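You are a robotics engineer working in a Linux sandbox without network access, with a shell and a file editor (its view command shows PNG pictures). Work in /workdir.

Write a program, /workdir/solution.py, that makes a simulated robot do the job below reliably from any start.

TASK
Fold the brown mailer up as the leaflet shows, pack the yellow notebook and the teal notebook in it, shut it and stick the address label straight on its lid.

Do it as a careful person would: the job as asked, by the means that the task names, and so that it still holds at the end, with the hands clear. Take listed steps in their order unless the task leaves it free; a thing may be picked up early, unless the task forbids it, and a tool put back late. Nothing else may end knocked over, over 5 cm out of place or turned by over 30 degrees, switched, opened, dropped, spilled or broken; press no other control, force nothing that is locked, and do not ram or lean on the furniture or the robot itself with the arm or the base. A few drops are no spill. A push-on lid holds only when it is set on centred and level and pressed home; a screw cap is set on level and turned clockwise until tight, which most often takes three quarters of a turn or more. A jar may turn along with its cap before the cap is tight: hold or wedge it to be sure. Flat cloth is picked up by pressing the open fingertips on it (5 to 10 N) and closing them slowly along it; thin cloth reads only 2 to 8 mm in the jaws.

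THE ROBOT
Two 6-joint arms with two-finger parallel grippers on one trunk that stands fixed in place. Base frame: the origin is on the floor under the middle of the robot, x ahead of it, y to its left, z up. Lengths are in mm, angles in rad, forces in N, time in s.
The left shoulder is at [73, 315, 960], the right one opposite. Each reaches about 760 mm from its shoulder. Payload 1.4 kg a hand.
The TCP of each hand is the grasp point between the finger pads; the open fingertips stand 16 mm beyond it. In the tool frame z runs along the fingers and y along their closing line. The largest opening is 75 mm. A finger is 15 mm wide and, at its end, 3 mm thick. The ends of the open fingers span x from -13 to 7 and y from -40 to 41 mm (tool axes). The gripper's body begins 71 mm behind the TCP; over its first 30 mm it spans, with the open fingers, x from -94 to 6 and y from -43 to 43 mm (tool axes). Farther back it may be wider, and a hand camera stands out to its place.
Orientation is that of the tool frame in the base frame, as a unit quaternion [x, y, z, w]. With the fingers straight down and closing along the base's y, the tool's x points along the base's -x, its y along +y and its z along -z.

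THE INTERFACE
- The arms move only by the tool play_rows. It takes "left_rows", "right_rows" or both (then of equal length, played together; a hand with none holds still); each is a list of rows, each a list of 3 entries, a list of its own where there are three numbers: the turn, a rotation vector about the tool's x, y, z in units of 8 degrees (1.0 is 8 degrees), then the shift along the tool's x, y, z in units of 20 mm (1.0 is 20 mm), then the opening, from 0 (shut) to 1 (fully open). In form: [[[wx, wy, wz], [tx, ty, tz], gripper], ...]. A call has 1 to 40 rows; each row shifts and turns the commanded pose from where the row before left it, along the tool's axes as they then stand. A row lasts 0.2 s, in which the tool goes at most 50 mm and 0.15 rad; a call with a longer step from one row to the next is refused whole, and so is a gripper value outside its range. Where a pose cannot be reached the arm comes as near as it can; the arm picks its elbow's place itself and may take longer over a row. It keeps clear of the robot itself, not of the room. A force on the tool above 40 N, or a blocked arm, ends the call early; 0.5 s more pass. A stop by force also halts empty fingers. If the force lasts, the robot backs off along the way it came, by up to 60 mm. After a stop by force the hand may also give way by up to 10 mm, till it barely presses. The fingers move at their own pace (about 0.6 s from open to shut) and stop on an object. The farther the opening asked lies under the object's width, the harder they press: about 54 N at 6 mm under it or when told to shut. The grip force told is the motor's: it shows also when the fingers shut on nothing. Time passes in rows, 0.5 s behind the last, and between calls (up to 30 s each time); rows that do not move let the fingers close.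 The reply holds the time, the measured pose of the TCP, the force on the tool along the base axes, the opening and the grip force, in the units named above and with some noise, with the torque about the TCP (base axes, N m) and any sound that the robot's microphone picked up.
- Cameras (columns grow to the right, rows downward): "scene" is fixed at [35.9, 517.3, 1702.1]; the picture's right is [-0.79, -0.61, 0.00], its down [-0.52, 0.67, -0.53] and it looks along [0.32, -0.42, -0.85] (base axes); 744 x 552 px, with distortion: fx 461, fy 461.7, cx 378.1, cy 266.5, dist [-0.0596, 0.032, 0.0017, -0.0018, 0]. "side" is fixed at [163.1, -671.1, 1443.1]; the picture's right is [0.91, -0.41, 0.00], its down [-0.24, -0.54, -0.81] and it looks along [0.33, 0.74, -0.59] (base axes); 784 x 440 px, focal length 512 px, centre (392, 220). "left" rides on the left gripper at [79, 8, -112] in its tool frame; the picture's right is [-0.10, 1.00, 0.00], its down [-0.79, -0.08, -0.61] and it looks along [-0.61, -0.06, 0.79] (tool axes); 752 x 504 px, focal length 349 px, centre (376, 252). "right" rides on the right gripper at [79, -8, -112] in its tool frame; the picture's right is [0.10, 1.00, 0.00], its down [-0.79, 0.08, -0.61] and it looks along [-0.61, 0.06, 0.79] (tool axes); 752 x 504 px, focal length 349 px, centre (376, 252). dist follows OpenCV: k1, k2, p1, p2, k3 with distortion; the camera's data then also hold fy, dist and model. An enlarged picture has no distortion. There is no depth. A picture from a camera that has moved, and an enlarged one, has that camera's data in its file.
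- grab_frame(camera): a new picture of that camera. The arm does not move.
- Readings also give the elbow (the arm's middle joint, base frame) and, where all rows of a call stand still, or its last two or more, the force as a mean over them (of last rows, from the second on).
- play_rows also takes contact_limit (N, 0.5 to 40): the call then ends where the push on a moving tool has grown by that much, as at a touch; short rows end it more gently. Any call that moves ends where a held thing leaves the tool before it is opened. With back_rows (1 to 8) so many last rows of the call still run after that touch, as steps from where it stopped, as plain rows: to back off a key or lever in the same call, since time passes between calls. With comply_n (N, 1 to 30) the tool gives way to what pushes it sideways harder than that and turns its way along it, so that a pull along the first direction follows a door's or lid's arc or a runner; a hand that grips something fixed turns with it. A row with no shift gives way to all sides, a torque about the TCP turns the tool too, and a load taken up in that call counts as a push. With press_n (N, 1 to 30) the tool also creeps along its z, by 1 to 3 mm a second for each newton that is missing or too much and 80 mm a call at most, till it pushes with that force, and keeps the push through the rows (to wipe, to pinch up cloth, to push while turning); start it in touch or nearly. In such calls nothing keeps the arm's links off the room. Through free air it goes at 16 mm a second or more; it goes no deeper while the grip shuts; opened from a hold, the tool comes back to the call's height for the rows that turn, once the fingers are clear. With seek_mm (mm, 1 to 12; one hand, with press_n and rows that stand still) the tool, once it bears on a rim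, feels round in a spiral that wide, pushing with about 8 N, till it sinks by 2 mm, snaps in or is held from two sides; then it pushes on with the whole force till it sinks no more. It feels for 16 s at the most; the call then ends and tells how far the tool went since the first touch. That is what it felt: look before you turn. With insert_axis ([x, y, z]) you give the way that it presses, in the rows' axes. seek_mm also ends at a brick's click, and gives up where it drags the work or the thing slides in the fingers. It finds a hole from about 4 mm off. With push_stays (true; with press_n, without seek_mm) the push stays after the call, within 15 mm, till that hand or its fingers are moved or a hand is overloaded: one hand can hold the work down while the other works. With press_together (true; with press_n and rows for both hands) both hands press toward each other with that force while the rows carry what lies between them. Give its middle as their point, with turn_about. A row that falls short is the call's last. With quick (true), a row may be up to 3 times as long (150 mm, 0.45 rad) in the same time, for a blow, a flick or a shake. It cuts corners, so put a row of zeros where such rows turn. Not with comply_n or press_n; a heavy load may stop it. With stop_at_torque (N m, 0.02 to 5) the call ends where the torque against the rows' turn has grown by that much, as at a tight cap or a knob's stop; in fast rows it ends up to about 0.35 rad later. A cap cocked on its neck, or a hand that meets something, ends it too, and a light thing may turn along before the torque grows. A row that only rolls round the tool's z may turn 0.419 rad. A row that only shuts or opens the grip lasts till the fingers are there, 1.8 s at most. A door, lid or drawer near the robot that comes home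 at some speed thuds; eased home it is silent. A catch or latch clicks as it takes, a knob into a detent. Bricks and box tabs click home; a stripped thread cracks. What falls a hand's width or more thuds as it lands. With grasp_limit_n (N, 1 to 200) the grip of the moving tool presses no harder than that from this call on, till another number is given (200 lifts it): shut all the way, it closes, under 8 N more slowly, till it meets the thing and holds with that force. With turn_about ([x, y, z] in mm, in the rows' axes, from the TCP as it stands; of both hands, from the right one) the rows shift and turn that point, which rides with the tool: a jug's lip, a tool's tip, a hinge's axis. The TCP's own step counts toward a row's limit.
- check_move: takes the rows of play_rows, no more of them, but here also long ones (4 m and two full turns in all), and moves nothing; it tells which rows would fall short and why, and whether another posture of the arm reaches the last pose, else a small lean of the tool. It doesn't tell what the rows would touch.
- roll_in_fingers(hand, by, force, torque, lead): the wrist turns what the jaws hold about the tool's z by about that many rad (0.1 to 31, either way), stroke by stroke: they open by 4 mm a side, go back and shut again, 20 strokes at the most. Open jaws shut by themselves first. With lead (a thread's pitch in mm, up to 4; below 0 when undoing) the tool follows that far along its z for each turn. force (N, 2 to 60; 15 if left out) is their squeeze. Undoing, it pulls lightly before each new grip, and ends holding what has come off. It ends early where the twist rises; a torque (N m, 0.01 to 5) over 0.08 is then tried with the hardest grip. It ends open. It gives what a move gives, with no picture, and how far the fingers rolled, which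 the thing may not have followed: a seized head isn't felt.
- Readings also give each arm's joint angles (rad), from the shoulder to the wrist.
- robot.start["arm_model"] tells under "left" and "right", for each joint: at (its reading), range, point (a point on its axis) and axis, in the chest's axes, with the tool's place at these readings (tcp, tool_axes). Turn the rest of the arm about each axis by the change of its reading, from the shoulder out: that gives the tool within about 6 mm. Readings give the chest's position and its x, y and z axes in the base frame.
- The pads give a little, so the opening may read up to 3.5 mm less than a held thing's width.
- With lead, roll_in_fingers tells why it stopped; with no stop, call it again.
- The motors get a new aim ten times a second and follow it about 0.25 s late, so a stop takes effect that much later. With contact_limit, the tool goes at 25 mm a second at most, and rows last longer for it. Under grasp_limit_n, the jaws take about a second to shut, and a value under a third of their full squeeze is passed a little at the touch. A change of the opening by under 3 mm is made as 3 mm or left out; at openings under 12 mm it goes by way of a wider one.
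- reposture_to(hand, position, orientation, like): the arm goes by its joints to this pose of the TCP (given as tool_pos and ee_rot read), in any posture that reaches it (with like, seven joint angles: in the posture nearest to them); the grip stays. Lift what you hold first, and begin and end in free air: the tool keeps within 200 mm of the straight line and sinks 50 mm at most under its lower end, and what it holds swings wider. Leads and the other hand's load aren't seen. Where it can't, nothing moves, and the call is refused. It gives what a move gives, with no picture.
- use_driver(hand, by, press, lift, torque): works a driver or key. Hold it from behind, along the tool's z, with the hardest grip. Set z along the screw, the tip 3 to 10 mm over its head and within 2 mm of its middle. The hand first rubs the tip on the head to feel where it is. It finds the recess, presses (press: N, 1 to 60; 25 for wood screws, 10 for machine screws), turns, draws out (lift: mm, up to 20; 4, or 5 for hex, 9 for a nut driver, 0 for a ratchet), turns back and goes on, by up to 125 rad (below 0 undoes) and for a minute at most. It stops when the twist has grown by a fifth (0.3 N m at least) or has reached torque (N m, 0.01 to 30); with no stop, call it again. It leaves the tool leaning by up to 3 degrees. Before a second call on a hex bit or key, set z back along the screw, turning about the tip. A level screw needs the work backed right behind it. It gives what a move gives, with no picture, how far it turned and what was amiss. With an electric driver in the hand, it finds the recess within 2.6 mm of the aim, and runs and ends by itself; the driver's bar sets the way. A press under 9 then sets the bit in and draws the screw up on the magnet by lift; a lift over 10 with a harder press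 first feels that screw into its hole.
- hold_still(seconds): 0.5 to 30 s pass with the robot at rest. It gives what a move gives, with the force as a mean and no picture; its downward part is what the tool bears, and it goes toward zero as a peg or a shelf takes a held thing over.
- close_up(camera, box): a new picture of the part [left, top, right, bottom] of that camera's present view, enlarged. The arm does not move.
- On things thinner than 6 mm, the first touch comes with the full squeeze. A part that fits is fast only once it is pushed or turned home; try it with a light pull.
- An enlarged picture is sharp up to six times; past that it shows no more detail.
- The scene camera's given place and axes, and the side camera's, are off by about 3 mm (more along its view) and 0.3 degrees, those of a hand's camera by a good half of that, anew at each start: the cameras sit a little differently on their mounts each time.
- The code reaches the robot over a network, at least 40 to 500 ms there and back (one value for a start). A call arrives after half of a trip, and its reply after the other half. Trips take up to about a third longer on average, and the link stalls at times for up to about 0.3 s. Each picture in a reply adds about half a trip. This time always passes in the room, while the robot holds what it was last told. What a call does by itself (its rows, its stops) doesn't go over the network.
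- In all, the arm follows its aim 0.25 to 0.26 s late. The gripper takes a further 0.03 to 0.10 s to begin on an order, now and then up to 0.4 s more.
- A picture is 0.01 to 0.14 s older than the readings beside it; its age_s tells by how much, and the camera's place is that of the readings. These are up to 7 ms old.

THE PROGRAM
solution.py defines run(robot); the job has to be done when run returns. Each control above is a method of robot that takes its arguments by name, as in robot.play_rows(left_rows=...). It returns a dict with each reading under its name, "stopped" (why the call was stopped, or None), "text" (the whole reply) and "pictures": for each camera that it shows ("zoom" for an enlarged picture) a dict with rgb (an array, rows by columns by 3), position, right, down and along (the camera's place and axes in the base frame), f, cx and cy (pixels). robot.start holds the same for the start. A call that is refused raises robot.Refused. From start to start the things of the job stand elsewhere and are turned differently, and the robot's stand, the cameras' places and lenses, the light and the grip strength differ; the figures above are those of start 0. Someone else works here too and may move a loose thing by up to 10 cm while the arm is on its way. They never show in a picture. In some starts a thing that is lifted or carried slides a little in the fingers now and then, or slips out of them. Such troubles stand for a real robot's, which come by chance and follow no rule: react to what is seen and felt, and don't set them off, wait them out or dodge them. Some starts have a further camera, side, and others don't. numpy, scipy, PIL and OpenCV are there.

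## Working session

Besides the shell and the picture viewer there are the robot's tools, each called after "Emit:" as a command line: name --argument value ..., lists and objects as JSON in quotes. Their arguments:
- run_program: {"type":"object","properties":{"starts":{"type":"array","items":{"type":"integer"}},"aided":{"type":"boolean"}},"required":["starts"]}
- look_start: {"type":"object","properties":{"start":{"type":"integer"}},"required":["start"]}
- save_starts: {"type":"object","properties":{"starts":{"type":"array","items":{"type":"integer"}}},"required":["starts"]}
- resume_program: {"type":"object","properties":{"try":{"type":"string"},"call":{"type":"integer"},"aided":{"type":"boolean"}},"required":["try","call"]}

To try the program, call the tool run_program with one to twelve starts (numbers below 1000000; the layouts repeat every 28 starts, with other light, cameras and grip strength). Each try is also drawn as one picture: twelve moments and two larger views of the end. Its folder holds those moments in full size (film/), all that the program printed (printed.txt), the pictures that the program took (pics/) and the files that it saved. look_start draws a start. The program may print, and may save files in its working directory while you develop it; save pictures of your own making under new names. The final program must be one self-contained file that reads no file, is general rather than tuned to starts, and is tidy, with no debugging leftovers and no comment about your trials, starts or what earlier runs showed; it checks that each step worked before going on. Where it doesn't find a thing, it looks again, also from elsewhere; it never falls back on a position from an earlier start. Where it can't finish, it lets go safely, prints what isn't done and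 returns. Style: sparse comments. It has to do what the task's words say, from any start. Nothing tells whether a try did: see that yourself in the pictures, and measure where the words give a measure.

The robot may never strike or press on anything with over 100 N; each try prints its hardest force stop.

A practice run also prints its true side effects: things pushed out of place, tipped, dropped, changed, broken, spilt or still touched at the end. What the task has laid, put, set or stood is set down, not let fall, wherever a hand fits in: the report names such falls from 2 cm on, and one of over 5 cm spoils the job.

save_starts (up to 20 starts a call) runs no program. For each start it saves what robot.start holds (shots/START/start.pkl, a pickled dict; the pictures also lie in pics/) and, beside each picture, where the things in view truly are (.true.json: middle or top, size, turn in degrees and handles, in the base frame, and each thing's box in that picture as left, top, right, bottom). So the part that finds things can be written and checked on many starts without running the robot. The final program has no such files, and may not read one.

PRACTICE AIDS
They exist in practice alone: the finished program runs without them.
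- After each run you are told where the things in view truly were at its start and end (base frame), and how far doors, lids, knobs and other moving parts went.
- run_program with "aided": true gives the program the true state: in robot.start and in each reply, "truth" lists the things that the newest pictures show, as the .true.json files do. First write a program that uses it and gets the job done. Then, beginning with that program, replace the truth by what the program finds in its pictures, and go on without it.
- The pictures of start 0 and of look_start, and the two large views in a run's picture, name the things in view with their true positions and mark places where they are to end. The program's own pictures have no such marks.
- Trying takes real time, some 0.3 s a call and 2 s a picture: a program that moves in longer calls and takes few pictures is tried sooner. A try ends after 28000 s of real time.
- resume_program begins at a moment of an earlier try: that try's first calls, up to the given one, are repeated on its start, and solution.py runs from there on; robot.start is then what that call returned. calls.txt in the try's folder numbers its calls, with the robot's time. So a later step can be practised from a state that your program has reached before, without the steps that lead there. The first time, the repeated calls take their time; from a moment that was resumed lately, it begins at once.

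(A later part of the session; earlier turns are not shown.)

```bash
cd /workdir; cat fold.py
```

```text
def bearing(angle, inward, forward):
    along, square = radial(angle)
    return forward * square - inward * along


def pusher(angle, length, depth, lean, camera=0, x=0.0, slant=0.0, width=0.0):
    """The leading finger behind a flap that is folded about the x axis, reaching in under its edge by depth."""
    along, square = radial(angle)
    gape = np.radians(max(0, 83 - lean - angle))
    p = x * X + (length - depth * np.cos(gape)) * along - (1.5 + depth * np.sin(gape)) * square
    R = rot(-X * np.radians(lean)) @ tool(180, slant, camera)
    T = at(R, p, [0, -(2.5 + width / 2) * np.sign(R[1, 1]), 16])
    return up(max(0, -1.5 - lowest([(FINGERS[s][0], T) for s in (1, -1)]))) @ T


def against(name, P, T):
    """T moved square to a panel at P until the shut fingers touch its outer face."""
    points = apply(inv(P) @ T, np.vstack([TIP] + [f.points for s in (1, -1) for f in FINGERS[s][:2]]))
    near = CARD[name].distance(points * [1, 1, 0]) < 0
    return pose(None, P[:3, 2] * (-1.5 - points[near | (np.arange(len(points)) == 0), 2].max())) @ T


class Folder(Bench):
    """Folds the walls. Moves are laid out for side 1; for side -1 they are mirrored."""
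    # Where the holding hand presses: x, y, bearing of its lean, lean, bearing of its camera; their leeway; its push.
    HOLDS = {'back': ([10, -32, 100, 46, 10], [30, 5, 25, 10, 30], [0, 2, -21]),
             'front': ([50, 10, 200, 22, 0], [35, 20, 90, 20, 80], [0, -4.5, -24]),
             'side': ([-50, -20, 35, 25, 305], [20, 20, 50, 12, 45], [2.5, 0, -18]),
             'lid': ([-42, -10, 55, 34, 290], [15, 15, 35, 14, 45], [2.5, 1, -13])}
    EARS = {'bear': [135, 28, 212, 0.1], 'fear': [130, 22, 208, 0.3]}

    def press(self, side, kind, spot=None):
        x, y, *turn = self.HOLDS[kind][0] if spot is None else spot
        return station(self.frame(side), standing(tool(*turn), [x, y, 15.5 if kind == 'lid' else 1.5]), 0, np.array(self.HOLDS[kind][2]))

    def hold(self, hand, way, best, spread, mates):
        """Presses shut fingers down at way(numbers), clear of the other arm's coming postures and of the card that goes with each."""
        now = self.rig.bodies(other(hand))
        make = lambda *x: [(way(x), *mate) for mate in mates] + [((up(30) @ way(x)[0], 0, 0 * Z), now, [])]
        found = way(self.rig.choose(hand, make, best, spread))
        self.put(hand, found[0], 0, -found[2][2])
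        self.rig.go(hand, found)

    def hold_down(self, hand, side, kind, mates):
        self.hold(hand, lambda spot: self.press(side, kind, spot), *self.HOLDS[kind][:2], mates)

    def card(self, *skip, **angles):
        """The card to keep clear of; the upright lid may be pushed back a little."""
        return card_solids(self.B, {**self.angles, 'back': min(self.angles['back'], 78), **angles}, skip)

    def seen_from(self, side):
        swap = str.maketrans('LR', 'RL') if side < 0 else {}
        return {name.translate(swap): angle for name, angle in self.angles.items()}

    def edge(self, frame, panel, point):
        """Angle and distance of a point of a panel, seen from the crease of a frame."""
        p = apply(inv(frame) @ panel_poses(self.B, self.angles)[panel], point)
        return np.degrees(np.arctan2(p[2], p[1])), np.hypot(*p[1:])

    def touch(self, side, name, point, R, force=0, rise=0, **angles):
        """The station at which shut fingers push on the outer face of a panel."""
        P = panel_poses(np.eye(4), {**self.seen_from(side), **angles})[name]
        T = against(name, P, at(R, apply(P, [*point, -1.5])))
        return station(self.frame(side), up(rise) @ T, 0, force * P[:3, 2])

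    def sweep(self, hand, frame, way, angle, end, force, most, step=16):
        """Pushes a flap round its crease, harder as the finger lags; way(angle, force) is the station there."""
        arm = self.rig[hand]
        for _ in range(int((end - angle) / step) + 5):
            target = min(angle + step, end)
            self.rig.go(hand, way(target, force), step=8)
            goal, tip = (apply(inv(frame) @ T, TIP) for T in (arm.goal, arm.bent()))
            lag = np.degrees(wrap(np.arctan2(goal[2], goal[1]) - np.arctan2(tip[2], tip[1])))
            self.note(f'sweep {target:.0f} lag {lag:.0f} rho {np.hypot(*tip[1:]):.0f}/{np.hypot(*goal[1:]):.0f} R {force:.1f}')  #DEV
            angle, force = target - lag, np.clip(force + 0.002 * lag * np.hypot(*goal[1:]), 0, most)
            if target == end and lag < 3:
                break

    def pry_way(self, frame, length, x, slant=0.0):
        """Stations at which the pad of an open finger bears on the cut edge of a flap."""
        def way(angle, force=0, inward=0, away=0 * Z):
            along, square = radial(angle)
            T = at(rot(-X * np.radians(8)) @ tool(180, slant, 0), x * X + length * along - 1.5 * square + away, TIP - 37.5 * Y)
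            return station(frame, T, 1, bearing(angle, inward, force))
        return way

    def pry(self, hand, side, way, tops, force):
        """Lifts a flat flap by friction: a little, so that the pad can get below its edge, then far enough to leave a set."""
        rig = self.rig
        rig.travel(hand, way(0, 0, 0, [0, 8, 25])[0], 1)
        rig[hand].tip = TIP - 37.5 * side * Y
        for top in tops:
            rig.go(hand, way(0, 0, 0, [0, 8, 4]), way(0, -5, 0, [0, 8, 0]), step=7, rest=1)
            rig.go(hand, way(0, -4, 3, [0, 8, 0]), *[way(0, -4, 7.5)] * 2, way(0, -4, 6.5), way(0, 0, 6.5), step=5, rest=1)
            arc = np.linspace(0, top, int(top / 6) + 1)[1:]
            rig.go(hand, *[way(angle, force * min(1, angle / 15), np.interp(angle, [16, 28], [6.5, 3.5])) for angle in arc], step=10, rest=8)
            self.note('pried', hand)  #DEV
            rig.go(hand, way(0.4 * top, 0, 2), way(0.4 * top), way(0.4 * top, 0, 0, [0, 12, 0]), step=14)
        rig.go(hand, way(0.4 * top, 0, 0, [0, 12, 30]), step=14)
        rig[hand].tip = TIP

    def pinch_way(self, side, x, tilt, width=60, force=22, inward=0):
        T = at(tool(-90, tilt, 0), [x, 0.5 * width - 77, 1.5], TIP - width / 2 * Y)
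        return station(self.frame(side), T, width / 75, inward * Y - force * Z)

    def back_way(self, side, length=212.5, first=10):
        def way(angle, force, inward=0, away=0 * Z):
            T = pusher(angle, length, np.interp(angle, [60, 85, 105, 130], [first, 40, 75, 174]), np.interp(angle, [0, 30, 90], [10, 20, 35]), 0, 20)
            return station(self.frame(side) @ BACK, pose(None, away) @ T, 0, bearing(angle, inward, force))
        return way

    def front_way(self, side, depth=10):
        def way(angle, force, away=0 * Z):
            T = pusher(angle, 48, np.interp(angle, [60, 90], [depth, 10]), np.interp(angle, [20, 140], [18, 30]), 180, 40, -10)
            return station(self.frame(side) @ FRONT, pose(None, away) @ T, 0, bearing(angle, 0 if np.any(away) else np.interp(angle, [25, 60], [5, 0]), force))
        return way

    def lay_crosswise(self):
        """Lays the mailer with its lid toward one arm and its front toward the other; returns the side that this makes."""
        options = []
        for side in (1, -1):
            near, far, back, front = [HANDS[side < 0]], [HANDS[side > 0]], self.back_way(side), self.front_way(side)
            stations = [(far, self.pry_way(self.frame(side) @ BACK, 212.5, 20)(0)), (far, back(10, 0, 0, [0, 18, 0])), (far, back(50, 2)),
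                        (far, back(105, 2)), (far, back(155, 10)), (near, self.press(side, 'back')), (near, front(20, 0, [0, 12, 0])),
                        (near, front(150, 7)), (far, self.press(side, 'front')), (HANDS, self.pinch_way(side, 40, 28))]
            options.append((105 * side, 90 + 80 * side, stations))
        return (1, -1)[self.settle(*options)]

    def pry_front(self):
        """One finger stands on the floor while the other squeezes the wall's edge and tips it up."""
        rig, side = self.rig, self.lay_crosswise()
        card = self.card('floor', 'front', 'outerL', 'outerR', 'fearL', 'fearR') if self.angles['back'] > 30 else []
        hand, (x, top) = rig.either(lambda x, top: [(self.pinch_way(side, x, tilt), card) for tilt in (0, top)], [50, 28], [28, 4])
        way = lambda *rest: self.pinch_way(side, x, *rest)
        self.approach(hand, up(25) @ way(-3, 75)[0], 1)
        self.expect(front=(-3, 20, 45))
        rig[hand].tip = TIP - 22 * side * Y
        rig.go(hand, (up(4) @ way(-3, 75)[0], 1, 0 * Z), way(-3, 75, 22, 4), step=10)
        rig.jaws(hand, 0.7, grasp_limit_n=19)
        rig[hand].tip = TIP - 45 * side * Y
        T, _, push = way(top, 66, 21, 4)
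        rig.go(hand, (T, 0.7, push), turn=0.065)
        self.note(f"pried {rig.reply[hand + '_grasp_force']}", hand)  #DEV
        rig.go(hand, way(top, 75, 0), up(18) @ way(top, 75)[0], up(50) @ way(-3, 75)[0], grasp_limit_n=200)
        rig[hand].tip = TIP

    def fold_back(self):
        """Sweeps the lid up and over, and holds the back wall bent past upright, since it springs back."""
        rig, side = self.rig, self.lay_crosswise()
        hand, way = HANDS[side > 0], self.back_way(side)
        rig.park(other(hand))
        rig.travel(hand, way(self.angles['back'], 0, 0, [0, 20, 110])[0], 1)
        mates = [(rig.bodies(hand, way(angle, force)), self.card('floor', back=min(angle, 143))) for angle, force in ((155, 10), (110, 2))]
        self.hold_down(other(hand), side, 'back', mates)
        for attempt in range(5):
            frame = self.frame(side) @ BACK
            start, length = self.edge(frame, 'tuck', [0, 275, 0])
            if start > 3:
                break
            if attempt == 4:
                raise Stuck('the lid does not come up')
            self.expect(back=(-3, 6, 20), lid=(-4, 3, 15))
            self.pry(hand, side, self.pry_way(frame, 212.5, 20), (10, 36), 1.3)
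            self.look([hand])
        way = self.back_way(side, length, np.clip(length * np.sin(np.radians(start)) - 3, 4, 18))
        rig.travel(hand, way(start, 0, 0, [0, 18, 30])[0], 0)
        self.expect(back=(0, 86, 100), lid=(-8, 5, 70), bearL=(-45, -10, 10), bearR=(-45, -10, 10))
        rig.go(hand, way(start, 0, 0, [0, 18, 0]), way(start, 0), step=10)
        self.note('under', hand, other(hand))  #DEV
        self.sweep(hand, frame, way, start, 105, 1.3, 2.4, step=20)
        rig.go(hand, *[way(angle, force, 0.7 * force) for angle, force in ((110, 1.9), (117, 2.6), (124, 3.8), (130, 5.5))], step=10, rest=1)
        self.sweep(hand, frame, way, 130, 155, 6, 12, step=12)
        rig.wait(10)
        self.note('over', hand, other(hand))  #DEV
        rig.go(hand, way(130, 3), *[way(angle, 0) for angle in (118, 105, 90)], way(90, 0, 0, [0, 30, 60]), step=16)
        self.lift(other(hand))

    def fold_front(self):
        if self.angles['front'] < 10:
            return self.pry_front()
        rig, side = self.rig, self.lay_crosswise()
        hand, start = HANDS[side < 0], self.angles['front']
        way = self.front_way(side, np.clip(48 * np.sin(np.radians(start)) - 3, 4, 12))
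        rig.park(other(hand))
        rig.travel(hand, way(start, 0, [0, 40, 70])[0], 0)
        mates = [(rig.bodies(hand, way(angle, 7)), self.card('floor', 'outerL', 'outerR', front=angle)) for angle in (150, 20, 50, 90, 130)]
        self.hold_down(other(hand), side, 'front', mates)
        rig.travel(hand, way(start, 0, [0, 12, 20])[0], 0)
        self.expect(front=(0, 86, 100), fearL=(-45, -10, 10), fearR=(-45, -10, 10))
        rig.go(hand, way(start, 0, [0, 12, 0]), way(start, 0), step=5)
        self.note('touch', hand, other(hand))  #DEV
        self.sweep(hand, self.frame(side) @ FRONT, way, start, 155, 5, 12)
        rig.wait(8)
        self.note('over', hand, other(hand))  #DEV
        rig.go(hand, way(130, 3), way(105, 0), way(82, 0), way(82, 0, [0, 15, 40]), step=15)
        self.lift(other(hand))

    def ear_way(self, side, name, toward, lean, camera, turn):
        sign = 1 if name == 'bear' else -1
        return lambda angle, *push: self.touch(side, name + 'R', (135, 86 * sign), tool(toward, lean, camera - sign * turn * angle), *push, **{name + 'R': angle})

    def flap_way(self, side, first=10):
        def way(angle, force, away=0 * Z):
            width = np.interp(angle, [50, 90], [0, 52])
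            lean, slant = np.interp(angle, [10, 40, 90, 160], [14, 20, 20, 0]), np.interp(angle, [10, 70], [12, 33])
            T = pusher(angle, 101, np.interp(angle, [50, 90], [first, 15]), lean, 0, np.interp(angle, [10, 80], [30, 4]), slant, width)
            return station(self.frame(side) @ SIDE, pose(None, away) @ T, width / 75, bearing(angle, 0, force))
        return way

    def roll_way(self, side, angle, force, outward=0, away=0 * Z):
        T = pusher(angle, 53, np.interp(angle, [90, 180], [13, 16]), np.interp(angle, [90, 160], [20, 0]), 0, 4, 33, 52)
        return station(self.frame(side) @ SIDE @ up(48), pose(None, away) @ T, 52 / 75, bearing(angle, outward, force))

    def wipe_way(self, side, height, force=0, inner=None, tilt=0.0):
        inner, outer = inner or np.interp(height, [30, 52], [-26, -35]), np.interp(height, [36, 45], [3, 15]) + 0.6 * tilt
        T = at(rot(X * np.radians(tilt)) @ tool(180, 33, 0), [4, (inner + outer) / 2, height])
        return station(self.frame(side) @ SIDE, T, (outer - inner) / 75, -force * Z - np.interp(height, [25, 45], [0, 1]) * Y)

    def fold_side(self, side):
        """Turns a side's ears in, raises its wall and rolls it over them, while the other hand holds the floor."""
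        rig, hand, tag = self.rig, HANDS[side > 0], 'LR'[side > 0]
        rolling = lambda: [self.roll_way(side, 185, 5), self.wipe_way(side, 12, 5), self.roll_way(side, 120, 5), self.wipe_way(side, 12, 3, -9, 15)]
        stations = [self.pry_way(self.frame(side) @ SIDE, 101, 40, 8)(0, -4, 6.5, [0, 8, 0]), self.flap_way(side)(10, 0, [0, 15, 0]), *rolling()[:2]]
        stations += [self.ear_way(side, name, *best)(angle, 1.5) for name, best in self.EARS.items() for angle in (-20, 148)]
        self.settle((15 * side, -90, [([hand], s) for s in stations] + [([other(hand)], self.press(side, 'side'))]))
        rig.clear()
        mate, ears = rig.bodies(other(hand), self.press(side, 'side')), {}
        for name, best in self.EARS.items():
            card = self.card(name + tag, 'floor', back=self.angles['back'])
            make = lambda *x: [(self.ear_way(side, name, *x)(angle, 1.5), mate, card) for angle in (148, self.angles[name + tag] - 20, 40, 100)]
            if self.angles['outer' + tag] < 30:
                ears[name] = rig.choose(hand, make, best, [25, 9, 16, 0.2])
        stations = rolling() + [self.ear_way(side, name, *x)(angle, 1.5) for name, x in ears.items() for angle in (148, 90)]
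        card = self.card('floor', back=self.angles['back']) + ([] if self.locked else self.card('floor', back=92, lid=self.angles['lid'] + 8))
        self.hold_down(other(hand), side, 'side', [(rig.bodies(hand, s), card) for s in stations])
        for attempt in range(5):
            low = [name for name in ears if self.angles[name + tag] < 75]
            if low and attempt > 2:
                raise Stuck('an ear does not stay in')
            for name in low:
                self.fold_ear(hand, name + tag, self.ear_way(side, name, *ears[name]))
            if not low:
                if self.locked or not ears or min(self.angles['front'], self.angles['back']) > 83.5 - attempt:
                    break
                self.straighten(side)
            self.look([hand])
        self.raise_side(side)
        self.lock_side(side)
        self.lift(other(hand), 70)

    def fold_ear(self, hand, name, way):
        rig, behind = self.rig, self.angles[name] - 20
        rig.travel(hand, way(behind, 0, 45)[0], 0)
        wall = PANELS[name][0]
        self.expect(**{name: (-30, 85, 115), wall: tuple(self.angles[wall] + np.array([-12, -3, 5]))})
        rig.go(hand, way(behind), *[way(angle, 1.1) for angle in np.linspace(behind + 20, 145, 10)], step=9, rest=1)
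        rig.wait(5)
        self.note('ear', hand)  #DEV
        rig.go(hand, way(125, 0.5), way(100, 0), way(100, 0, 55), step=15)

    def straighten(self, side):
        """Pushes the long walls upright, so that their ears don't stand in the way of the side wall."""
        rig, hand, now = self.rig, HANDS[side > 0], self.angles
        mate = rig.bodies(other(hand))
        for wall, name, point, before, after, force in (
                ('front', 'front', (62, -99), dict(front=now['front'] - 16), dict(front=91), 3.5),
                ('back', 'tuck', (55, 262), dict(back=now['back'] - 5), dict(back=92, lid=now['lid'] + 8), 0.8)):
            if now[wall] > 86:
                continue
            way = lambda R, *push, **angles: self.touch(side, name, point, R, *push, **angles)
            moments = ((0, 30, before), (force, 0, after), (0, 0, before))
            make = lambda *x: [(way(tool(*x), *push, **angles), mate, card_solids(self.B, {**now, **angles}, [name])) for *push, angles in moments]
            R = tool(*rig.choose(hand, make, [90, 20, 240], [70, 20, 80]))
            rig.travel(hand, way(R, 0, 30, **before)[0], 0)
            self.expect(**{wall: (now[wall] - 5, 87, 95)})
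            rig.go(hand, way(R, **before), way(R, force, **after), step=7, rest=4)
            self.note('straight', hand)  #DEV
            rig.go(hand, way(R, **before), way(R, 0, 30, **before), step=10)

    def raise_side(self, side):
        rig, hand, tag = self.rig, HANDS[side > 0], 'LR'[side > 0]
        for attempt in range(5):
            frame = self.frame(side) @ SIDE
            start, _ = self.edge(frame, 'inner' + tag, [199.2 * side, 0, 0])
            if start > 5:
                break
            if attempt == 4:
                raise Stuck('a side flap does not come up')
            self.expect(**{'outer' + tag: (-3, 10, 28)})
            self.pry(hand, side, self.pry_way(frame, 101, 40, 8), (14, 38), 1.7)
            self.look([hand])
        outcome = {'outer' + tag: (0, 89, 95), 'top' + tag: (0, 80, 100), 'inner' + tag: (0, 95, 115)}
        if self.angles['top' + tag] + self.angles['inner' + tag] > 45:  # a flap that is already curled is met lower down
            rig.travel(hand, *self.roll_way(side, 165, 0, 0, [0, 100, 25])[:2])
            self.expect(**outcome)
            rig.go(hand, self.roll_way(side, 165, 0, 0, [0, 100, -4]), self.roll_way(side, 165, 1, 2, [0, 30, -4]), step=8)
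        else:
            way = self.flap_way(side, np.clip(101 * np.sin(np.radians(start)) - 3, 4, 15))
            rig.travel(hand, *way(start, 0, [0, 15, 30])[:2])
            self.expect(**outcome)
            rig.go(hand, way(start, 0, [0, 15, 0]), way(start, 0), step=10)
            self.note('under', hand, other(hand))  #DEV
            self.sweep(hand, frame, way, start, 90, 1.8, 4, step=20)
            rig.go(hand, *[self.roll_way(side, *moment) for moment in ((90, 2), (120, 2.7), (150, 3))], step=7)
        rig.go(hand, self.roll_way(side, 170, 3, -0.5), self.roll_way(side, 180, 3, -1), step=7, rest=1)
        self.note('rolled', hand)  #DEV

    def lock_side(self, side):
        """Wipes the inner wall down, and pinches and tilts the double wall until its tabs click."""
        rig, hand, tag, clicks = self.rig, HANDS[side > 0], 'LR'[side > 0], self.rig.clicks
        rig.go(hand, *[self.wipe_way(side, height, 3) for height in (52, 44, 34, 22, 12)], self.wipe_way(side, 12, 1), step=6, rest=1)
        self.note('wiped', hand)  #DEV
        rig.jaws(hand, 0, grasp_limit_n=25)
        for tilt, force in ((0, 0), (0, -3), (6, 0), (12, 5), (12, 12), (17, 3), (20, 10)):
            rig.go(hand, (self.wipe_way(side, 12, 0, -9, tilt)[0], 0, -force * Z), rest=3)
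            self.note(f'tilt {tilt} {force}', hand)  #DEV
            if rig.clicks > clicks and tilt >= 12:
                break
        rig.go(hand, (self.wipe_way(side, 12, 0, -9)[0], 0, 0 * Z))
        rig.jaws(hand, 0.5, grasp_limit_n=200)
        ridge = lambda height, force=0: station(self.frame(side) @ SIDE, standing(tool(180, 33, 0), [4, -3.4, height]), 0, -force * Z)
        rig.go(hand, ridge(62)[0], step=14)
        rig.jaws(hand, 0)
        rig.go(hand, ridge(50), ridge(49.5, 14), rest=8)
        self.note('ridge', hand)  #DEV
        rig.go(hand, ridge(50), ridge(100), step=15)
        if rig.clicks > clicks:
            self.locked.append(tag)
            self.loose = {}
            self.angles.update({name + tag: angle for name, angle in dict(fear=89.5, bear=89.5, outer=89.4, top=86.5, inner=92.7).items()})
            self.expect(front=(80, 89, 95), back=(80, 89, 95))
```

```bash
cd /workdir; cat plan.py sight.py
```

```text
def optimise(score, lo, hi, tries, enough):
    """Random search for the best score within bounds."""
    lo, hi = np.array(lo, float), np.array(hi, float)
    best = (score((lo + hi) / 2), (lo + hi) / 2)
    for k in range(2 * tries):
        if best[0] >= enough:
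            break
        if k < tries:
            x = lo + (hi - lo) * RANDOM.random(len(lo))
        else:
            x = np.clip(best[1] + (hi - lo) * RANDOM.normal(size=len(lo)) * 0.15 * (2.1 - k / tries), lo, hi)
        best = max(best, (score(x), x), key=lambda pair: pair[0])
    return best


class Mover(Rig):
    """A rig that knows what stands around it and finds free ways."""

    def __init__(self, robot):
        super().__init__(robot)
        self.things = {'stand': STAND}
        self.floor, self.rim, self.depth = TABLE + 105, 0.0, 640.0  # bounds that hold until the table has been seen
        self.wall = max(445, corners(self.body('left'))[:, 1].max())

    def body(self, hand, q=None, opening=None):
        arm = self[hand]
        q = arm.q if q is None else q
        q = q + arm.sag(q)
        T = arm.true(q)
        return hand_solids(arm, T, arm.grip if opening is None else opening, q + arm.errors[:6], True) + [(s, T @ P) for s, P in arm.load]

    def around(self, hand):
        return sum(self.things.values(), []), self.body(other(hand))

    def room(self, hand, q, opening, around, far=30.0):
        parts, (things, mate) = self.body(hand, q, opening), around
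        moving = parts[:17] + parts[20:]
        points = corners(moving)
        far = min(far, self.depth - points[:, 0].max(), self.wall - corners(parts)[:, 1].max(), points[:, 2].min() - self.floor)
        return min(far, gap(moving, things + mate, max(far, 1)), gap(parts[:13] + mate, parts[17:20], max(far, 1)))

    def way_to(self, hand, T, opening, margin=14.0, narrows=0.0):
        """Joint angles along a free way from here to T, or None; it may be as tight as its ends for a stretch of narrows."""
        arm, around = self[hand], self.around(hand)
        ends = [arm.q, arm.joints_for(T)]
        near = [min(margin, self.room(hand, q, opening, around) - 1) for q in ends]
        reach = np.array([450, 400, 300, 200, 180, 100])

        def free(a, b):
            n = int(np.abs(b - a) @ reach / 22) + 1
            for k in sorted(range(1, n + 1), key=lambda k: -(k & -k)):
                q = a + (b - a) * k / n
                need = min([margin] + [m + max(0, np.abs(q - e) @ reach - narrows) / 12 for m, e in zip(near, ends)])
                if self.room(hand, q, opening, around, margin) < need:
                    return False
            return True

        if free(*ends):
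            return ends
        trees = [[[q]] for q in ends]
        for k in range(700):
            mine, theirs = trees[k % 2], trees[1 - k % 2]
            way = mine[RANDOM.integers(len(mine))]
            lift = pose(None, (RANDOM.normal(size=3) * 0.5 + Z) * RANDOM.uniform(20, 150))
            q = arm.ik(lift @ arm.fk(way[-1]))[0] + RANDOM.normal(size=6) * RANDOM.choice([0, 20, 60]) / reach
            q = np.clip(q + (ends[1 - k % 2] - q) * RANDOM.random(6) * (k % 3 == 2), arm.LO + 0.1, arm.HI - 0.1)
            if q[2] < 0.45 or abs(arm.fk(q)[1, 3]) > 500 or not free(way[-1], q):
                continue
            mine.append(way + [q])
            for rest in sorted(theirs, key=lambda w: np.abs(w[-1] - q) @ reach)[:3]:
                if free(q, rest[-1]):
                    way = (mine[-1] + rest[::-1])[::-1 if k % 2 else 1]
                    for i in range(len(way) - 2, 0, -1):
                        if free(way[i - 1], way[i + 1]):
                            del way[i]
                    return way

    def travel(self, hand, T, opening=None, rest=1, pace=1.0):
        arm = self[hand]
        opening = arm.grip if opening is None else opening
        widest = max(opening, arm.grip)
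        way = self.way_to(hand, T, widest) or self.way_to(hand, T, widest, 12, 250) or self.way_to(hand, T, opening, 5, 250)
        if way is None:
            raise Stuck(f'the {hand} hand finds no free way')
        plan = []
        for a, b in zip(way, way[1:]):
            poses = [arm.fk(a + (b - a) * s) for s in np.linspace(0, 1, 9)]
            steps = [inv(A) @ B for A, B in zip(poses, poses[1:])]
            n = int(8 / pace * max(max(np.linalg.norm(D[:3, 3]) / 34, np.linalg.norm(rotvec(D[:3, :3])) / 0.12) for D in steps)) + 1
            plan += [(a + (b - a) * min(k / n, 1), opening, np.zeros(3)) for k in range(1, n + 2)]
        arm.goal = T
        self.drive({hand: plan}, 4 if arm.rests < 2 else max(rest - 1, 1))
        arm.rests += 1  # after a stop, the command shows only in where the arm comes to rest in free air
        if arm.rests < 4: print('resync', hand, (arm.fk(arm.q + arm.DRAG * arm.way) - arm.cmd)[:3, 3])  #DEV
        arm.cmd = blend(arm.cmd, arm.fk(arm.q + arm.DRAG * arm.way), 1 / arm.rests)
        if arm.rests < 3:
            self.drive({hand: plan[-1:]}, rest)

    def bodies(self, hand, station=None):
        """The arm as it truly stands at a station (or now), and as it is commanded there."""
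        arm = self[hand]
        if station is None:
            return self.body(hand), hand_solids(arm, arm.cmd, arm.grip, whole=True)
        T, opening, push = station
        q = arm.joints_for(T)
        return self.body(hand, q, opening), hand_solids(arm, arm.command(q, push, 0), opening, whole=True)

    def clearance(self, hand, station, mate, card, far=20.0):
        """The least of the room around the hand and its reach to spare (both about in mm)."""
        far = min(far, 100 * self[hand].slack(station[0]))
        if far < 0:
            return far - 30
        if station[2][2] < -3:
            far = min(far, apply(station[0], TIP)[0] - self.rim - 6)
        real, told = self.bodies(hand, station)
        things = [part for name, parts in self.things.items() if name != 'mailer' for part in parts]
        for first, second in ((real[:17] + real[20:], things + mate[0]), (told[:19], mate[1][:19]), (told[:17], STAND), (told[:13], told[17:20])):
            far = min(far, gap(first, second, max(far, 1)))
        far = min(far, 5 + 2 * gap(real[:17], card, max(far / 2 - 2.5, 1)))
        twist = np.linalg.norm(rotvec(real[8][1][:3, :3].T @ told[8][1][:3, :3]))
        return min(far, lowest(real[8:17]) - TABLE + 5, self.wall - corners(real)[:, 1].max(), 200 * (0.42 - twist))

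    def fit(self, hand, make, best, spread):
        """make(*numbers) gives (station, the other arm, card to keep clear of) for moments of a move. Finds numbers near the best that leave room."""
        best, spread, top = np.array(best, float), np.array(spread, float), [-np.inf]

        def score(x):
            cost, room = 3 * np.linalg.norm((x - best) / np.maximum(spread, 1e-9)), 20
            for moment in make(*x):
                room = min(room, self.clearance(hand, *moment, max(room, 1)))
                if room - cost < top[0]:
                    break
            top[0] = max(top[0], room - cost)
            return room - cost

        for tries in (120, 400):
            top[0] = -np.inf
            mark, x = optimise(score, best - spread, best + spread, tries, 17.5)
            room = min(self.clearance(hand, *moment) for moment in make(*x))
            if not -5 < room <= 5:
                break
        print('fit', hand, x, round(room, 1))  #DEV
        return mark if room > 5 else -np.inf, x

    def choose(self, hand, make, best, spread):
        mark, x = self.fit(hand, make, best, spread)
        if mark == -np.inf:
            raise Stuck(f'there is no room for the {hand} hand')
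        return x

    def either(self, make, best, spread, hands=HANDS):
        """Like choose, for a move of one hand alone; make gives (station, card). Parks the other hand and returns the better one too."""
        found = {}
        for h in hands:
            mate = self.bodies(other(h), (self.home(other(h)), 1, 0 * Z))
            found[h] = self.fit(h, lambda *x: [(s, mate, card) for s, card in make(*x)], best, spread)
            if found[h][0] >= 17.5:
                break
        hand = max(found, key=lambda h: found[h][0])
        if found[hand][0] == -np.inf:
            raise Stuck('there is no room for a hand')
        self.park(other(hand))
        return hand, found[hand][1]

    def home(self, hand):
        return pose(aim([0.3, 0, -1], -X), [290, 370 * self[hand].s, 1010])

    def park(self, hand):
        if np.abs(self[hand].true() - self.home(hand)).max() > 15:
            self.travel(hand, self.home(hand))

    def clear(self):
        for hand in sorted(HANDS, key=lambda h: -self[h].true()[2, 3]):
            self.park(hand)


def across(view, P, along, out, T=None):
    """Picture positions of edge points, with the edges' normals there that point to the side of out."""
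    uv = view.project(P, T)
    t = view.project(P + along, T) - uv
    n = np.c_[t[:, 1], -t[:, 0]] / np.maximum(np.linalg.norm(t, axis=1, keepdims=True), 1e-6)
    return uv, n * np.where(((view.project(P + out, T) - uv) * n).sum(1, keepdims=True) < 0, -1, 1)


def match_outline(view, B, T, reach):
    """The flat blank's outline in a view: model points, where they show, and the normals."""
    out = FLAT_OUT @ B[:3, :3].T
    uv, n = across(view, apply(B, FLAT), np.cross(Z, out), out, T)
    shift, ok = find_edges(view, view.warm, uv, n, reach, 5 if view.f[0] < 600 else 3)
    ok &= view.inside(uv, 3)
    return FLAT[ok], (uv + shift[:, None] * n)[ok], n[ok]


def align(view, B, reaches):
    """Matches the outline while the camera is let go where the picture says."""
    T = view.T
    for reach in reaches:
        P, seen, n = match = match_outline(view, B, T, reach)
        if len(P) < 30:
            return None
        miss = lambda d: ((view.project(apply(B, P), nudge(T, d)) - seen) * n).sum(1)
        d, _ = solve(miss, np.zeros(6), [1e-4] * 3 + [0.05] * 3, (np.zeros(6), [0.03] * 3 + [6] * 3), max(reach / 2, 1))
        good = (np.abs(miss(d)) < 1.2).sum()
        T = nudge(T, d)
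    return match if good > max(60, 0.7 * len(P)) else None


class Eyes:
    """Takes pictures with true camera poses, and learns those poses from the flat blank."""

    def __init__(self, rig):
        self.rig, self.robot = rig, rig.robot
        self.whole = {c: View(p) for c, p in rig.robot.start['pictures'].items()}
        self.offsets = {c: np.eye(4) for c in self.whole if c not in HANDS}

    def shoot(self, camera, around=None, size=260.0):
        """A new view; of a fixed camera enlarged about a point, if one is given."""
        whole = self.whole[camera]
        if around is not None and camera not in HANDS:
            T = self.offsets[camera] @ whole.T
            half = np.minimum(max(size * whole.f[0] / np.linalg.norm(around - T[:3, 3]), 60) * np.array([1, 0.8]), [whole.w / 2, whole.h / 2])
            uv = np.clip(whole.project(around, T), half, [whole.w, whole.h] - half)
            view = View(self.robot.close_up(camera=camera, box=[int(v) for v in np.r_[uv - half, uv + half]])['pictures']['zoom'], whole.gain)
        else:
            view = View(self.robot.grab_frame(camera=camera)['pictures'][camera])
        return self.mount(view, camera)

    def preview(self, camera, q=None):
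        """A view without its picture: where the camera would be and what the robot would hide."""
        return self.mount(copy.copy(self.whole[camera]), camera, q)

    def mount(self, view, camera, q=None):
        rig = self.rig
        view.camera, view.told = camera, view.T
        if camera in HANDS:
            view.q = rig[camera].loaded() if q is None else q + rig[camera].sag(q)
        self.place(view)
        own = [] if camera not in HANDS else rig.body(camera, q, rig[camera].width / 75 if q is None else 0)
        view.hide(own[:9] + own[20:] + [part for h in HANDS if h != camera for part in rig.body(h, opening=rig[h].width / 75)])
        return view

    def place(self, view):
        view.T = self.rig[view.camera].camera(view.q) if view.camera in HANDS else self.offsets[view.camera] @ view.told

    def look_pose(self, hand, target, direction, distance, turn):
        """The tool pose from which the free part of the hand's picture shows the target."""
        R = aim(direction, [np.cos(turn), np.sin(turn), 0]) @ rot(Y * 0.33)
        return pose(R, target - unit(direction) * distance - R @ self.rig[hand].mount[:3, 3])

    def outlooks(self, hand, target, count, distances, slant=0.9):
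        """Free poses, with their joint angles, from which the hand's camera shows a target."""
        rig, arm, found = self.rig, self.rig[hand], []
        around = rig.around(hand)
        for _ in range(60 * count):
            way = np.r_[RANDOM.uniform(-slant, slant, 2), -1]
            T = self.look_pose(hand, target + RANDOM.uniform(-30, 30, 3) * [1, 1, 0], way, RANDOM.uniform(*distances), RANDOM.uniform(0, 2 * np.pi))
            if T[0, 3] < 570 and abs(T[1, 3]) < 470 and arm.slack(T) > 0.15 and rig.room(hand, arm.joints_for(T), 0, around) >= 25:
                found.append((arm.joints_for(T), T))
                if len(found) == count:
                    break
        return found

    def peek(self, hands, target, worth, views=(), distances=(220, 380)):
        """Takes a picture from where it is worth the most, and not from the direction of the views; worth judges a preview."""
        rig, options = self.rig, []
        for h in hands:
            for q, T in [(None, None)] + self.outlooks(h, target, 50 // len(hands), distances, 1.2):
                view = self.preview(h, q)
                known = max([0.8] + [unit(view.T[:3, 3] - target) @ unit(v.T[:3, 3] - target) for v in views])
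                options.append((worth(view) - 8 * known - (0 if q is None else 0.15 + 0.05 * np.abs(q - rig[h].q).sum()), h, T))
        for _, hand, T in sorted(options, key=lambda option: -option[0]):
            if T is None:
                break
            with contextlib.suppress(Stuck):
                rig.travel(hand, T, 0, rest=3)
                break
        return self.shoot(hand)

    def regard(self, hand, T, marks, views=(), normal=Z, square=0.85):
        """A picture of marks at a pose; square is the cosine to their normal that is enough."""
        P = apply(T, np.vstack([P for *_, P in marks]))

        def worth(view):
            way = view.T[:3, 3] - P.mean(0)
            return view.share(P) * (6 - 5 * max(square - abs(unit(way) @ T[:3, :3] @ normal), 0) - np.linalg.norm(way) / 300)

        return self.peek([hand], P.mean(0), worth, views, (190, 380))

    def scan(self, hand, views=()):
        """A picture of the hand's half of the table."""
        P = plane(TABLE + 60, (280, 660), (-180, 181), 45).reshape(-1, 3) + 320 * self.rig[hand].s * Y
        return self.peek([hand], P.mean(0), lambda view: 6 * view.share(P), views, (340, 480))

    def tour(self, hand, target, count):
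        """Poses that show the target from postures as different as can be."""
        found, chosen = self.outlooks(hand, target, 70, (270, 400)), [(self.rig[hand].q, None)]
        for _ in range(min(count, len(found))):
            chosen.append(max(found, key=lambda f: min(np.linalg.norm((f[0] - c[0]) * [2, 2, 2, 1, 1, 0.7]) for c in chosen)))
        order, left = chosen[:1], chosen[1:]
        while left:
            order.append(left.pop(int(np.argmin([np.abs(c[0] - order[-1][0]).sum() for c in left]))))
        return [T for _, T in order[1:]]

    def fit_arm(self, hand, B, matches):
        arm = self.rig[hand]
        miss = lambda e: np.concatenate([((v.project(apply(B, P), arm.camera(v.q, e)) - seen) * n).sum(1) for v, (P, seen, n) in matches])
        for scale in (30, 6, 2):
            arm.errors, _ = solve(miss, arm.errors, arm.SIGMA * 1e-3, (np.zeros(18), arm.SIGMA), scale)

    def fit_all(self, B, matches):
        """Both arms' errors, the fixed cameras and the blank's pose together."""
        rig, cameras = self.rig, list(self.offsets)

        def unpack(x):
            moves = {c: nudge(self.whole[c].T, x[39 + 6 * i:45 + 6 * i]) @ inv(self.whole[c].T) for i, c in enumerate(cameras)}
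            return flat_pose(*x[36:39]), dict(zip(HANDS, (x[:18], x[18:36]))), moves

        def miss(x):
            B, errors, moves = unpack(x)
            at = lambda v: rig[v.camera].camera(v.q, errors[v.camera]) if v.camera in HANDS else moves[v.camera] @ v.told
            return np.concatenate([((v.project(apply(B, P), at(v)) - seen) * n).sum(1) for v, (P, seen, n) in matches])

        sigma = np.r_[Arm.SIGMA, Arm.SIGMA, 100, 100, 1, ([0.006] * 3 + [3, 3, 6]) * len(cameras)]
        mean = np.r_[np.zeros(36), B[:2, 3], yaw_of(B), np.zeros(6 * len(cameras))]
        x = np.r_[rig['left'].errors, rig['right'].errors, mean[36:]]
        for scale in (12, 3):
            x, _ = solve(miss, x, sigma * 1e-3, (mean, sigma), scale)
        B, errors, self.offsets = unpack(x)
        for h in HANDS:
            rig[h].errors, rig[h].goal = errors[h], None
        return B

    def find_blank(self):
        """The flat blank's rough pose, and the views that showed it."""
        self.rig.clear()
        views = [self.shoot(c) for c in self.whole]
        for k in range(4):
            for T in self.tour(HANDS[k % 2], np.array([440, 0, TABLE]), min(k, 1)):
                self.rig.travel(HANDS[k % 2], T, 0, rest=3)
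                views.append(self.shoot(HANDS[k % 2]))
                self.rig.park(HANDS[k % 2])
            score, B = locate(views, mailer_marks({}), np.arange(0, 360, 4), (450, 50), (250, 400))
            print('blank', score, B[:2, 3])  #DEV
            if score > 0.9:
                return B
        raise Stuck('the flat mailer is not in sight')

    def calibrate(self):
        """Returns the blank's pose and the views taken."""
        rig, B = self.rig, self.find_blank()
        middle, views, matches = apply(B, [0, 50, 0]), [], []
        for h in HANDS:
            mine = []
            for T in self.tour(h, middle, 9):
                for c in self.offsets:
                    shown = self.preview(c).share(apply(B, FLAT))
                    if shown > max([0.4] + [v.shown + 0.2 for v in views if v.camera == c]):
                        views.append(self.shoot(c, middle, 310))
                        views[-1].shown = shown
                        matches.append((views[-1], align(views[-1], B, (24, 16, 10, 6, 4, 3))))
                        print('cal', c, round(shown, 2), matches[-1][1] and len(matches[-1][1][0]))  #DEV
                rig.travel(h, T, 0, rest=3)
                views.append(self.shoot(h))
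                match = align(views[-1], B, (40, 30, 20, 12, 8, 5, 3, 2)[2 * (len(mine) > 2):])
                if match:
                    mine.append((views[-1], match))
                    self.fit_arm(h, B, mine)
            print('cal', h, [len(m[1][0]) for m in mine])  #DEV
            if len(mine) < 5:
                raise Stuck(f'the {h} camera does not show the mailer well enough')
            matches += mine
            rig.park(h)
        matches = [m for m in matches if m[1]]
        self.offsets = {c: T for c, T in self.offsets.items() if any(v.camera == c for v, _ in matches)}
        views = [v for v in views if v.camera in (*HANDS, *self.offsets)]
        for _ in range(2):
            B = self.fit_all(B, matches)
            for view in views:
                self.place(view)
            misses = np.array([np.median(np.abs(((v.project(apply(B, P)) - seen) * n).sum(1))) for v, (P, seen, n) in matches if len(P)])
            matches = [(v, match_outline(v, B, v.T, 3)) for v in views]
        print('cal', B[:2, 3], np.degrees(yaw_of(B)), np.round(misses, 2).tolist())  #DEV
        if np.mean(misses > 1.2) > 0.2:
            raise Stuck('the pictures of the mailer do not agree')
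        return B, views
```

```bash
cd /workdir; cat dev.py n.sh; grep -n -i -E "stuck|Trying again|Not done|Traceback|Error" /tmp/d0.txt | head -30; ls runs | tail -20 2>/dev/null; ls
```

```text
import pickle, time, io, base64, zlib, traceback
_out=[]
def print(*a): _out.append(' '.join(str(x) for x in a))
class Log:
    def __init__(s,robot):
        s.r=robot; s.start=robot.start; s.Refused=robot.Refused; s.n=0; s.truth={}; s.fresh=set(); s.log=[('start',{},s.strip(robot.start))]
    def strip(s,r):
        s.fresh={t['name'] for t in r.get('truth',[])}
        for t in r.get('truth',[]): s.truth[t['name']]=t
        d={k:v for k,v in r.items() if k!='pictures'}
        d['pictures']={c:{k:v for k,v in p.items() if k!='rgb'} for c,p in r.get('pictures',{}).items()}
        return d
    def __getattr__(s,n):
        f=getattr(s.r,n)
        def g(**k):
            r=f(**k); s.n+=1
            for l in r.get('text','').split('\n'):
                if 'out of reach' in l or 'sound' in l or 'stopped' in l or 'heard' in l or 'click' in l: print(f'  [{s.n}]',l[:12],'..',l[-110:])
            s.log.append((n,k,s.strip(r))); return r
        return g
def freeze(obj):
    class P(pickle.Pickler):
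        def persistent_id(s,o):
            if isinstance(o,Log): return 'robot'
            if isinstance(o,type) and globals().get(o.__name__) is o and o is not Rot: return 'c'+o.__name__
            if isinstance(o,np.ndarray) and o.size>150000: return 'big'
    b=io.BytesIO(); P(b,4).dump(obj); return zlib.compress(b.getvalue())
def thaw(data,robot):
    class U(pickle.Unpickler):
        def persistent_load(s,p): return robot if p=='robot' else None if p=='big' else globals()[p[1:]]
    return U(io.BytesIO(zlib.decompress(data))).load()
SHORT={'front wall':'front','back wall':'back','lid':'lid','tuck flap':'tuck'}
for _s,_t in (('right','R'),('left','L')):
    SHORT.update({_s+' '+a:b+_t for a,b in (('front ear','fear'),('back ear','bear'),('outer wall','outer'),('wall top','top'),('inner wall','inner'),('lid wing','wing'))})
def true_state(truth,fresh=None):
    m=truth['brown mailer']; A={}; P=[[0,0,0]]; Q=[m['centre']]
    for k,t in truth.items():
        if k[13:] in SHORT: A[SHORT[k[13:]]]=t['now']
    for k,t in truth.items():
        n=SHORT.get(k[13:])
        if n and PANELS[n][0]=='floor' and (fresh is None or k in fresh): P.append(PANELS[n][1]); Q.append(t['pivot'])
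    P,Q=np.array(P,float),np.array(Q,float); y0=np.radians(m['yaw'])
    x,_=solve(lambda x:(apply(flat_pose(*x),P)-Q)[:,:2].ravel(),[*m['centre'][:2],y0],[.1,.1,.001],(np.r_[m['centre'][:2],y0],[9,9,.015]),scale=1)
    return flat_pose(*x),A
def felt(a):
    links=a.links(a.q); tip=apply(links[-1]@a.tool,TIP)
    J=np.array([np.cross(T[:3,:3]@ax,tip-apply(T,p))/1000 for T,ax,p in zip(links,a.axes,a.points)])
    tau=a.STIFF*(a.ik(a.cmd)[0]-a.q-a.DRAG*a.way); w=1/(a.STIFF*a.DRAG)
    return np.linalg.lstsq(J*w[:,None],tau*w,rcond=None)[0]
KEYS=['x','y','yaw']+NAMES[1:]
def diff(a,b,lim=1.9): return ' '.join(f'{k}{d:+.1f}' for k,d in zip(KEYS,a-b) if abs(d)>(lim if k not in KEYS[:3] else .9))
class Dev(Job):
    G=np.eye(4); HELP=True
    def state(s):
        r=s.rig.robot; B,A=true_state(r.truth,r.fresh); return s.G@B,A
    def note(s,tag,*hands):
        r=s.rig.robot; rep=s.rig.reply; t=f"{tag} #{r.n}"
        if 'brown mailer' in r.truth and s.B is not None:
            B,A=s.state(); m=r.truth['brown mailer']
            t+=f" B=({B[0,3]:.1f},{B[1,3]:.1f},{np.degrees(yaw_of(B)):.1f}"+(f" z{m['centre'][2]:.0f} t{m['tilt']}" if m['tilt'] or m['centre'][2]>762 else '')+") "
            old=s.__dict__.setdefault('said',{})
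            t+=' '.join(f'{k}={v:.0f}' for k,v in A.items() if abs(v-old.get(k,0))>.9); old.update({k:v for k,v in A.items() if abs(v-old.get(k,0))>.9})
        for h in hands:
            a=s.rig[h]; R=s.B[:3,:3]
            e=(apply(a.true(),TIP)-apply(a.goal,TIP))@R if a.goal is not None else None
            t+=f" |{h[0]} e={e} F={felt(a)@R} w={a.width:.0f}"
        print(t)
    def begin(s,what,attempt): print(f"== {what} {attempt} #{s.rig.robot.n} t={s.rig.reply['t']:.0f} real={time.time()-T0:.0f} cpu={time.process_time():.0f}")
    def looked(s,q,fit,views,sure):
        r=s.rig.robot; t=f"look q={q:.2f} n={fit.sought.sum():.0f} {''.join(v.camera[:2] for v in views)}{'' if sure else ' unsure'}"
        LOOKS.append(dict(n=r.n,shots=[v.shot for v in views],mean=fit.mean,sigma=fit.sigma,loose=dict(s.loose),locked=list(s.locked),state=fit.state.copy(),B=s.B,angles=dict(s.angles),q=q))
        if 'brown mailer' not in r.truth: return print(t,fit.state[:3],{k:round(fit.state[KEYS.index(k)]) for k in s.loose})
        B,A=s.state(); fresh={SHORT.get(k[13:]) for k in r.fresh}
        true=np.r_[B[:2,3],fit.state[2]+np.degrees(wrap(yaw_of(B)-np.radians(fit.state[2]))),[A[n] if n in fresh and fit.sigma[KEYS.index(n)]>.5 else fit.state[KEYS.index(n)] for n in NAMES[1:]]]
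        LOOKS[-1]['true']=true; d=np.abs(fit.state-true); t+=' err: '+diff(fit.state,true)
        if s.HELP and 'brown mailer' in r.fresh and q>.6 and (d[:3].max()>6 or d[3:].max()>12): fit.state[:]=true; t+=' OVERRIDE'
        s.note(t)
    def glanced(s,t): print(f'glance {t.found.sum():.0f}/{t.sought.sum():.0f}',diff(t.state,t.mean))
    def found(s,what,T,seen):
        r=s.rig.robot; t=f'found {what} #{r.n} {T[:3,3]} {np.degrees(yaw_of(T)):.1f} {np.round(np.array(seen,float),2).tolist()}'
        if 'label' in what and 'address label' in r.truth:
            l=r.truth['address label']; c=apply(s.G,l['centre']); p=T[:3,3]+(73.5*Z if what in('label','label near') else 0)
            t+=f" err {p-c} {np.degrees(wrap(yaw_of(T)-yaw_of(s.G)-np.radians(l['yaw']))):.1f}"
        if 'holder' in what:
            for c in s.waiting:
                if c+' notebook' in r.truth: t+=f" {c} {(apply(T,SLOTS[c])-apply(s.G,r.truth[c+' notebook']['centre']))@T[:3,:3]}"
        print(t)
    def told(s,name):
        t=s.rig.robot.truth.get(name+' notebook'); return f"{apply(inv(s.B)@s.G,t['centre'])} tilt{t['tilt']}" if t else ''
    def told_label(s):
        t=s.rig.robot.truth.get('address label')
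        if not t or 'brown mailer' not in s.rig.robot.truth: return ''
        B=inv(s.G)@s.state()[0]; return f"L{apply(inv(B),t['centre'])} yaw{np.degrees(wrap(np.radians(t['yaw'])-yaw_of(B))):.0f} tilt{t['tilt']}"
    def find_holder(s,views=()):
        r=s.rig.robot
        if len(views) and 'brown mailer' in r.truth: s.G=s.B@inv(true_state(r.truth)[0]); print('G',(s.B-true_state(r.truth)[0])[:2,3],np.degrees(yaw_of(s.G)).round(2))
        Job.find_holder(s,views)
_shoot=Eyes.shoot
def shoot(eyes,camera,*a,**k):
    v=_shoot(eyes,camera,*a,**k); r=eyes.robot; v.shot=len(SHOTS)
    SHOTS.append(dict(n=r.n,camera=camera,T=v.T,gain=v.gain,hidden=np.packbits(v.hidden>0),q={h:(eyes.rig[h].q,eyes.rig[h].width,eyes.rig[h].errors) for h in HANDS},truth=dict(r.truth),fresh=r.fresh))
    return v
Mover.wall=500; Arm.rests=3
SHOTS=[]; LOOKS=[]; Eyes.shoot=shoot; T0=time.time(); UNTIL=None
def keep(robot,job):
    pickle.dump(robot.log,open('log.pkl','wb')); open('shots.pkl','wb').write(zlib.compress(pickle.dumps((SHOTS,job and job.G,LOOKS)))); open('notes.txt','w').write('\n'.join(_out)+'\n')
def run(robot):
    robot=Log(robot); job=None
    try:
        if STATE:
            job,robot.n,robot.truth=thaw(base64.b64decode(STATE),robot); job.rig.take(robot.start); robot.strip(robot.start)
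        else: job=Dev(robot)
        for k,step in enumerate(job.steps()):
            if step[1](): continue
            if UNTIL and k>UNTIL: break
            job.step(*step)
            if not k: print('rim',job.rig.rim,'depth',job.depth,job.rig.depth)
            job.rig.take(robot.hold_still(seconds=.5))
            open(f'ck_{k}_{robot.n}.pkl','wb').write(freeze((job,robot.n,robot.truth)))
        job.rig.clear(); job.begin('END',0); job.note(job.told_label()+job.told('teal')+job.told('yellow'))
    except Stuck as e: print('STUCK',e)
    except Exception: print(traceback.format_exc()[-1200:])
    finally: keep(robot,job)
# n.sh run start [width]
python3 - /workdir/runs/0$1_start$2/notes.txt ${3:-190} <<'P'
import sys,re
last=None
for l in open(sys.argv[1]):
    l=re.sub(r' t=\d+','',l.rstrip()); m=re.search(r'B=\([^)]*\)',l)
    if m:
        if m[0]==last: l=l.replace(m[0],'')
        last=m[0]
    print(re.sub(r' +',' ',l).replace('[ ','[')[:int(sys.argv[2])])
P
052_start19
053_start19
054_start19
055_start19
056_start19
057_start19
058_start19
059_start19
060_start19
061_start19
062_start19
063_start0
063_start1
063_start12
063_start13
063_start18
063_start19
063_start21
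063_start26
064_start1
arm.py
bench.py
core.py
dev.py
draw.py
dryall.sh
dsum.sh
ed.py
fold.py
job.py
lg.py
mk.py
model.py
n.sh
off.py
old
pics
plan.py
q.py
runs
shots
show.py
sight.py
solid.py
solution.py
st.py
start0
tk.py
track.py
tt.py
ut.py
v
vis.py
```

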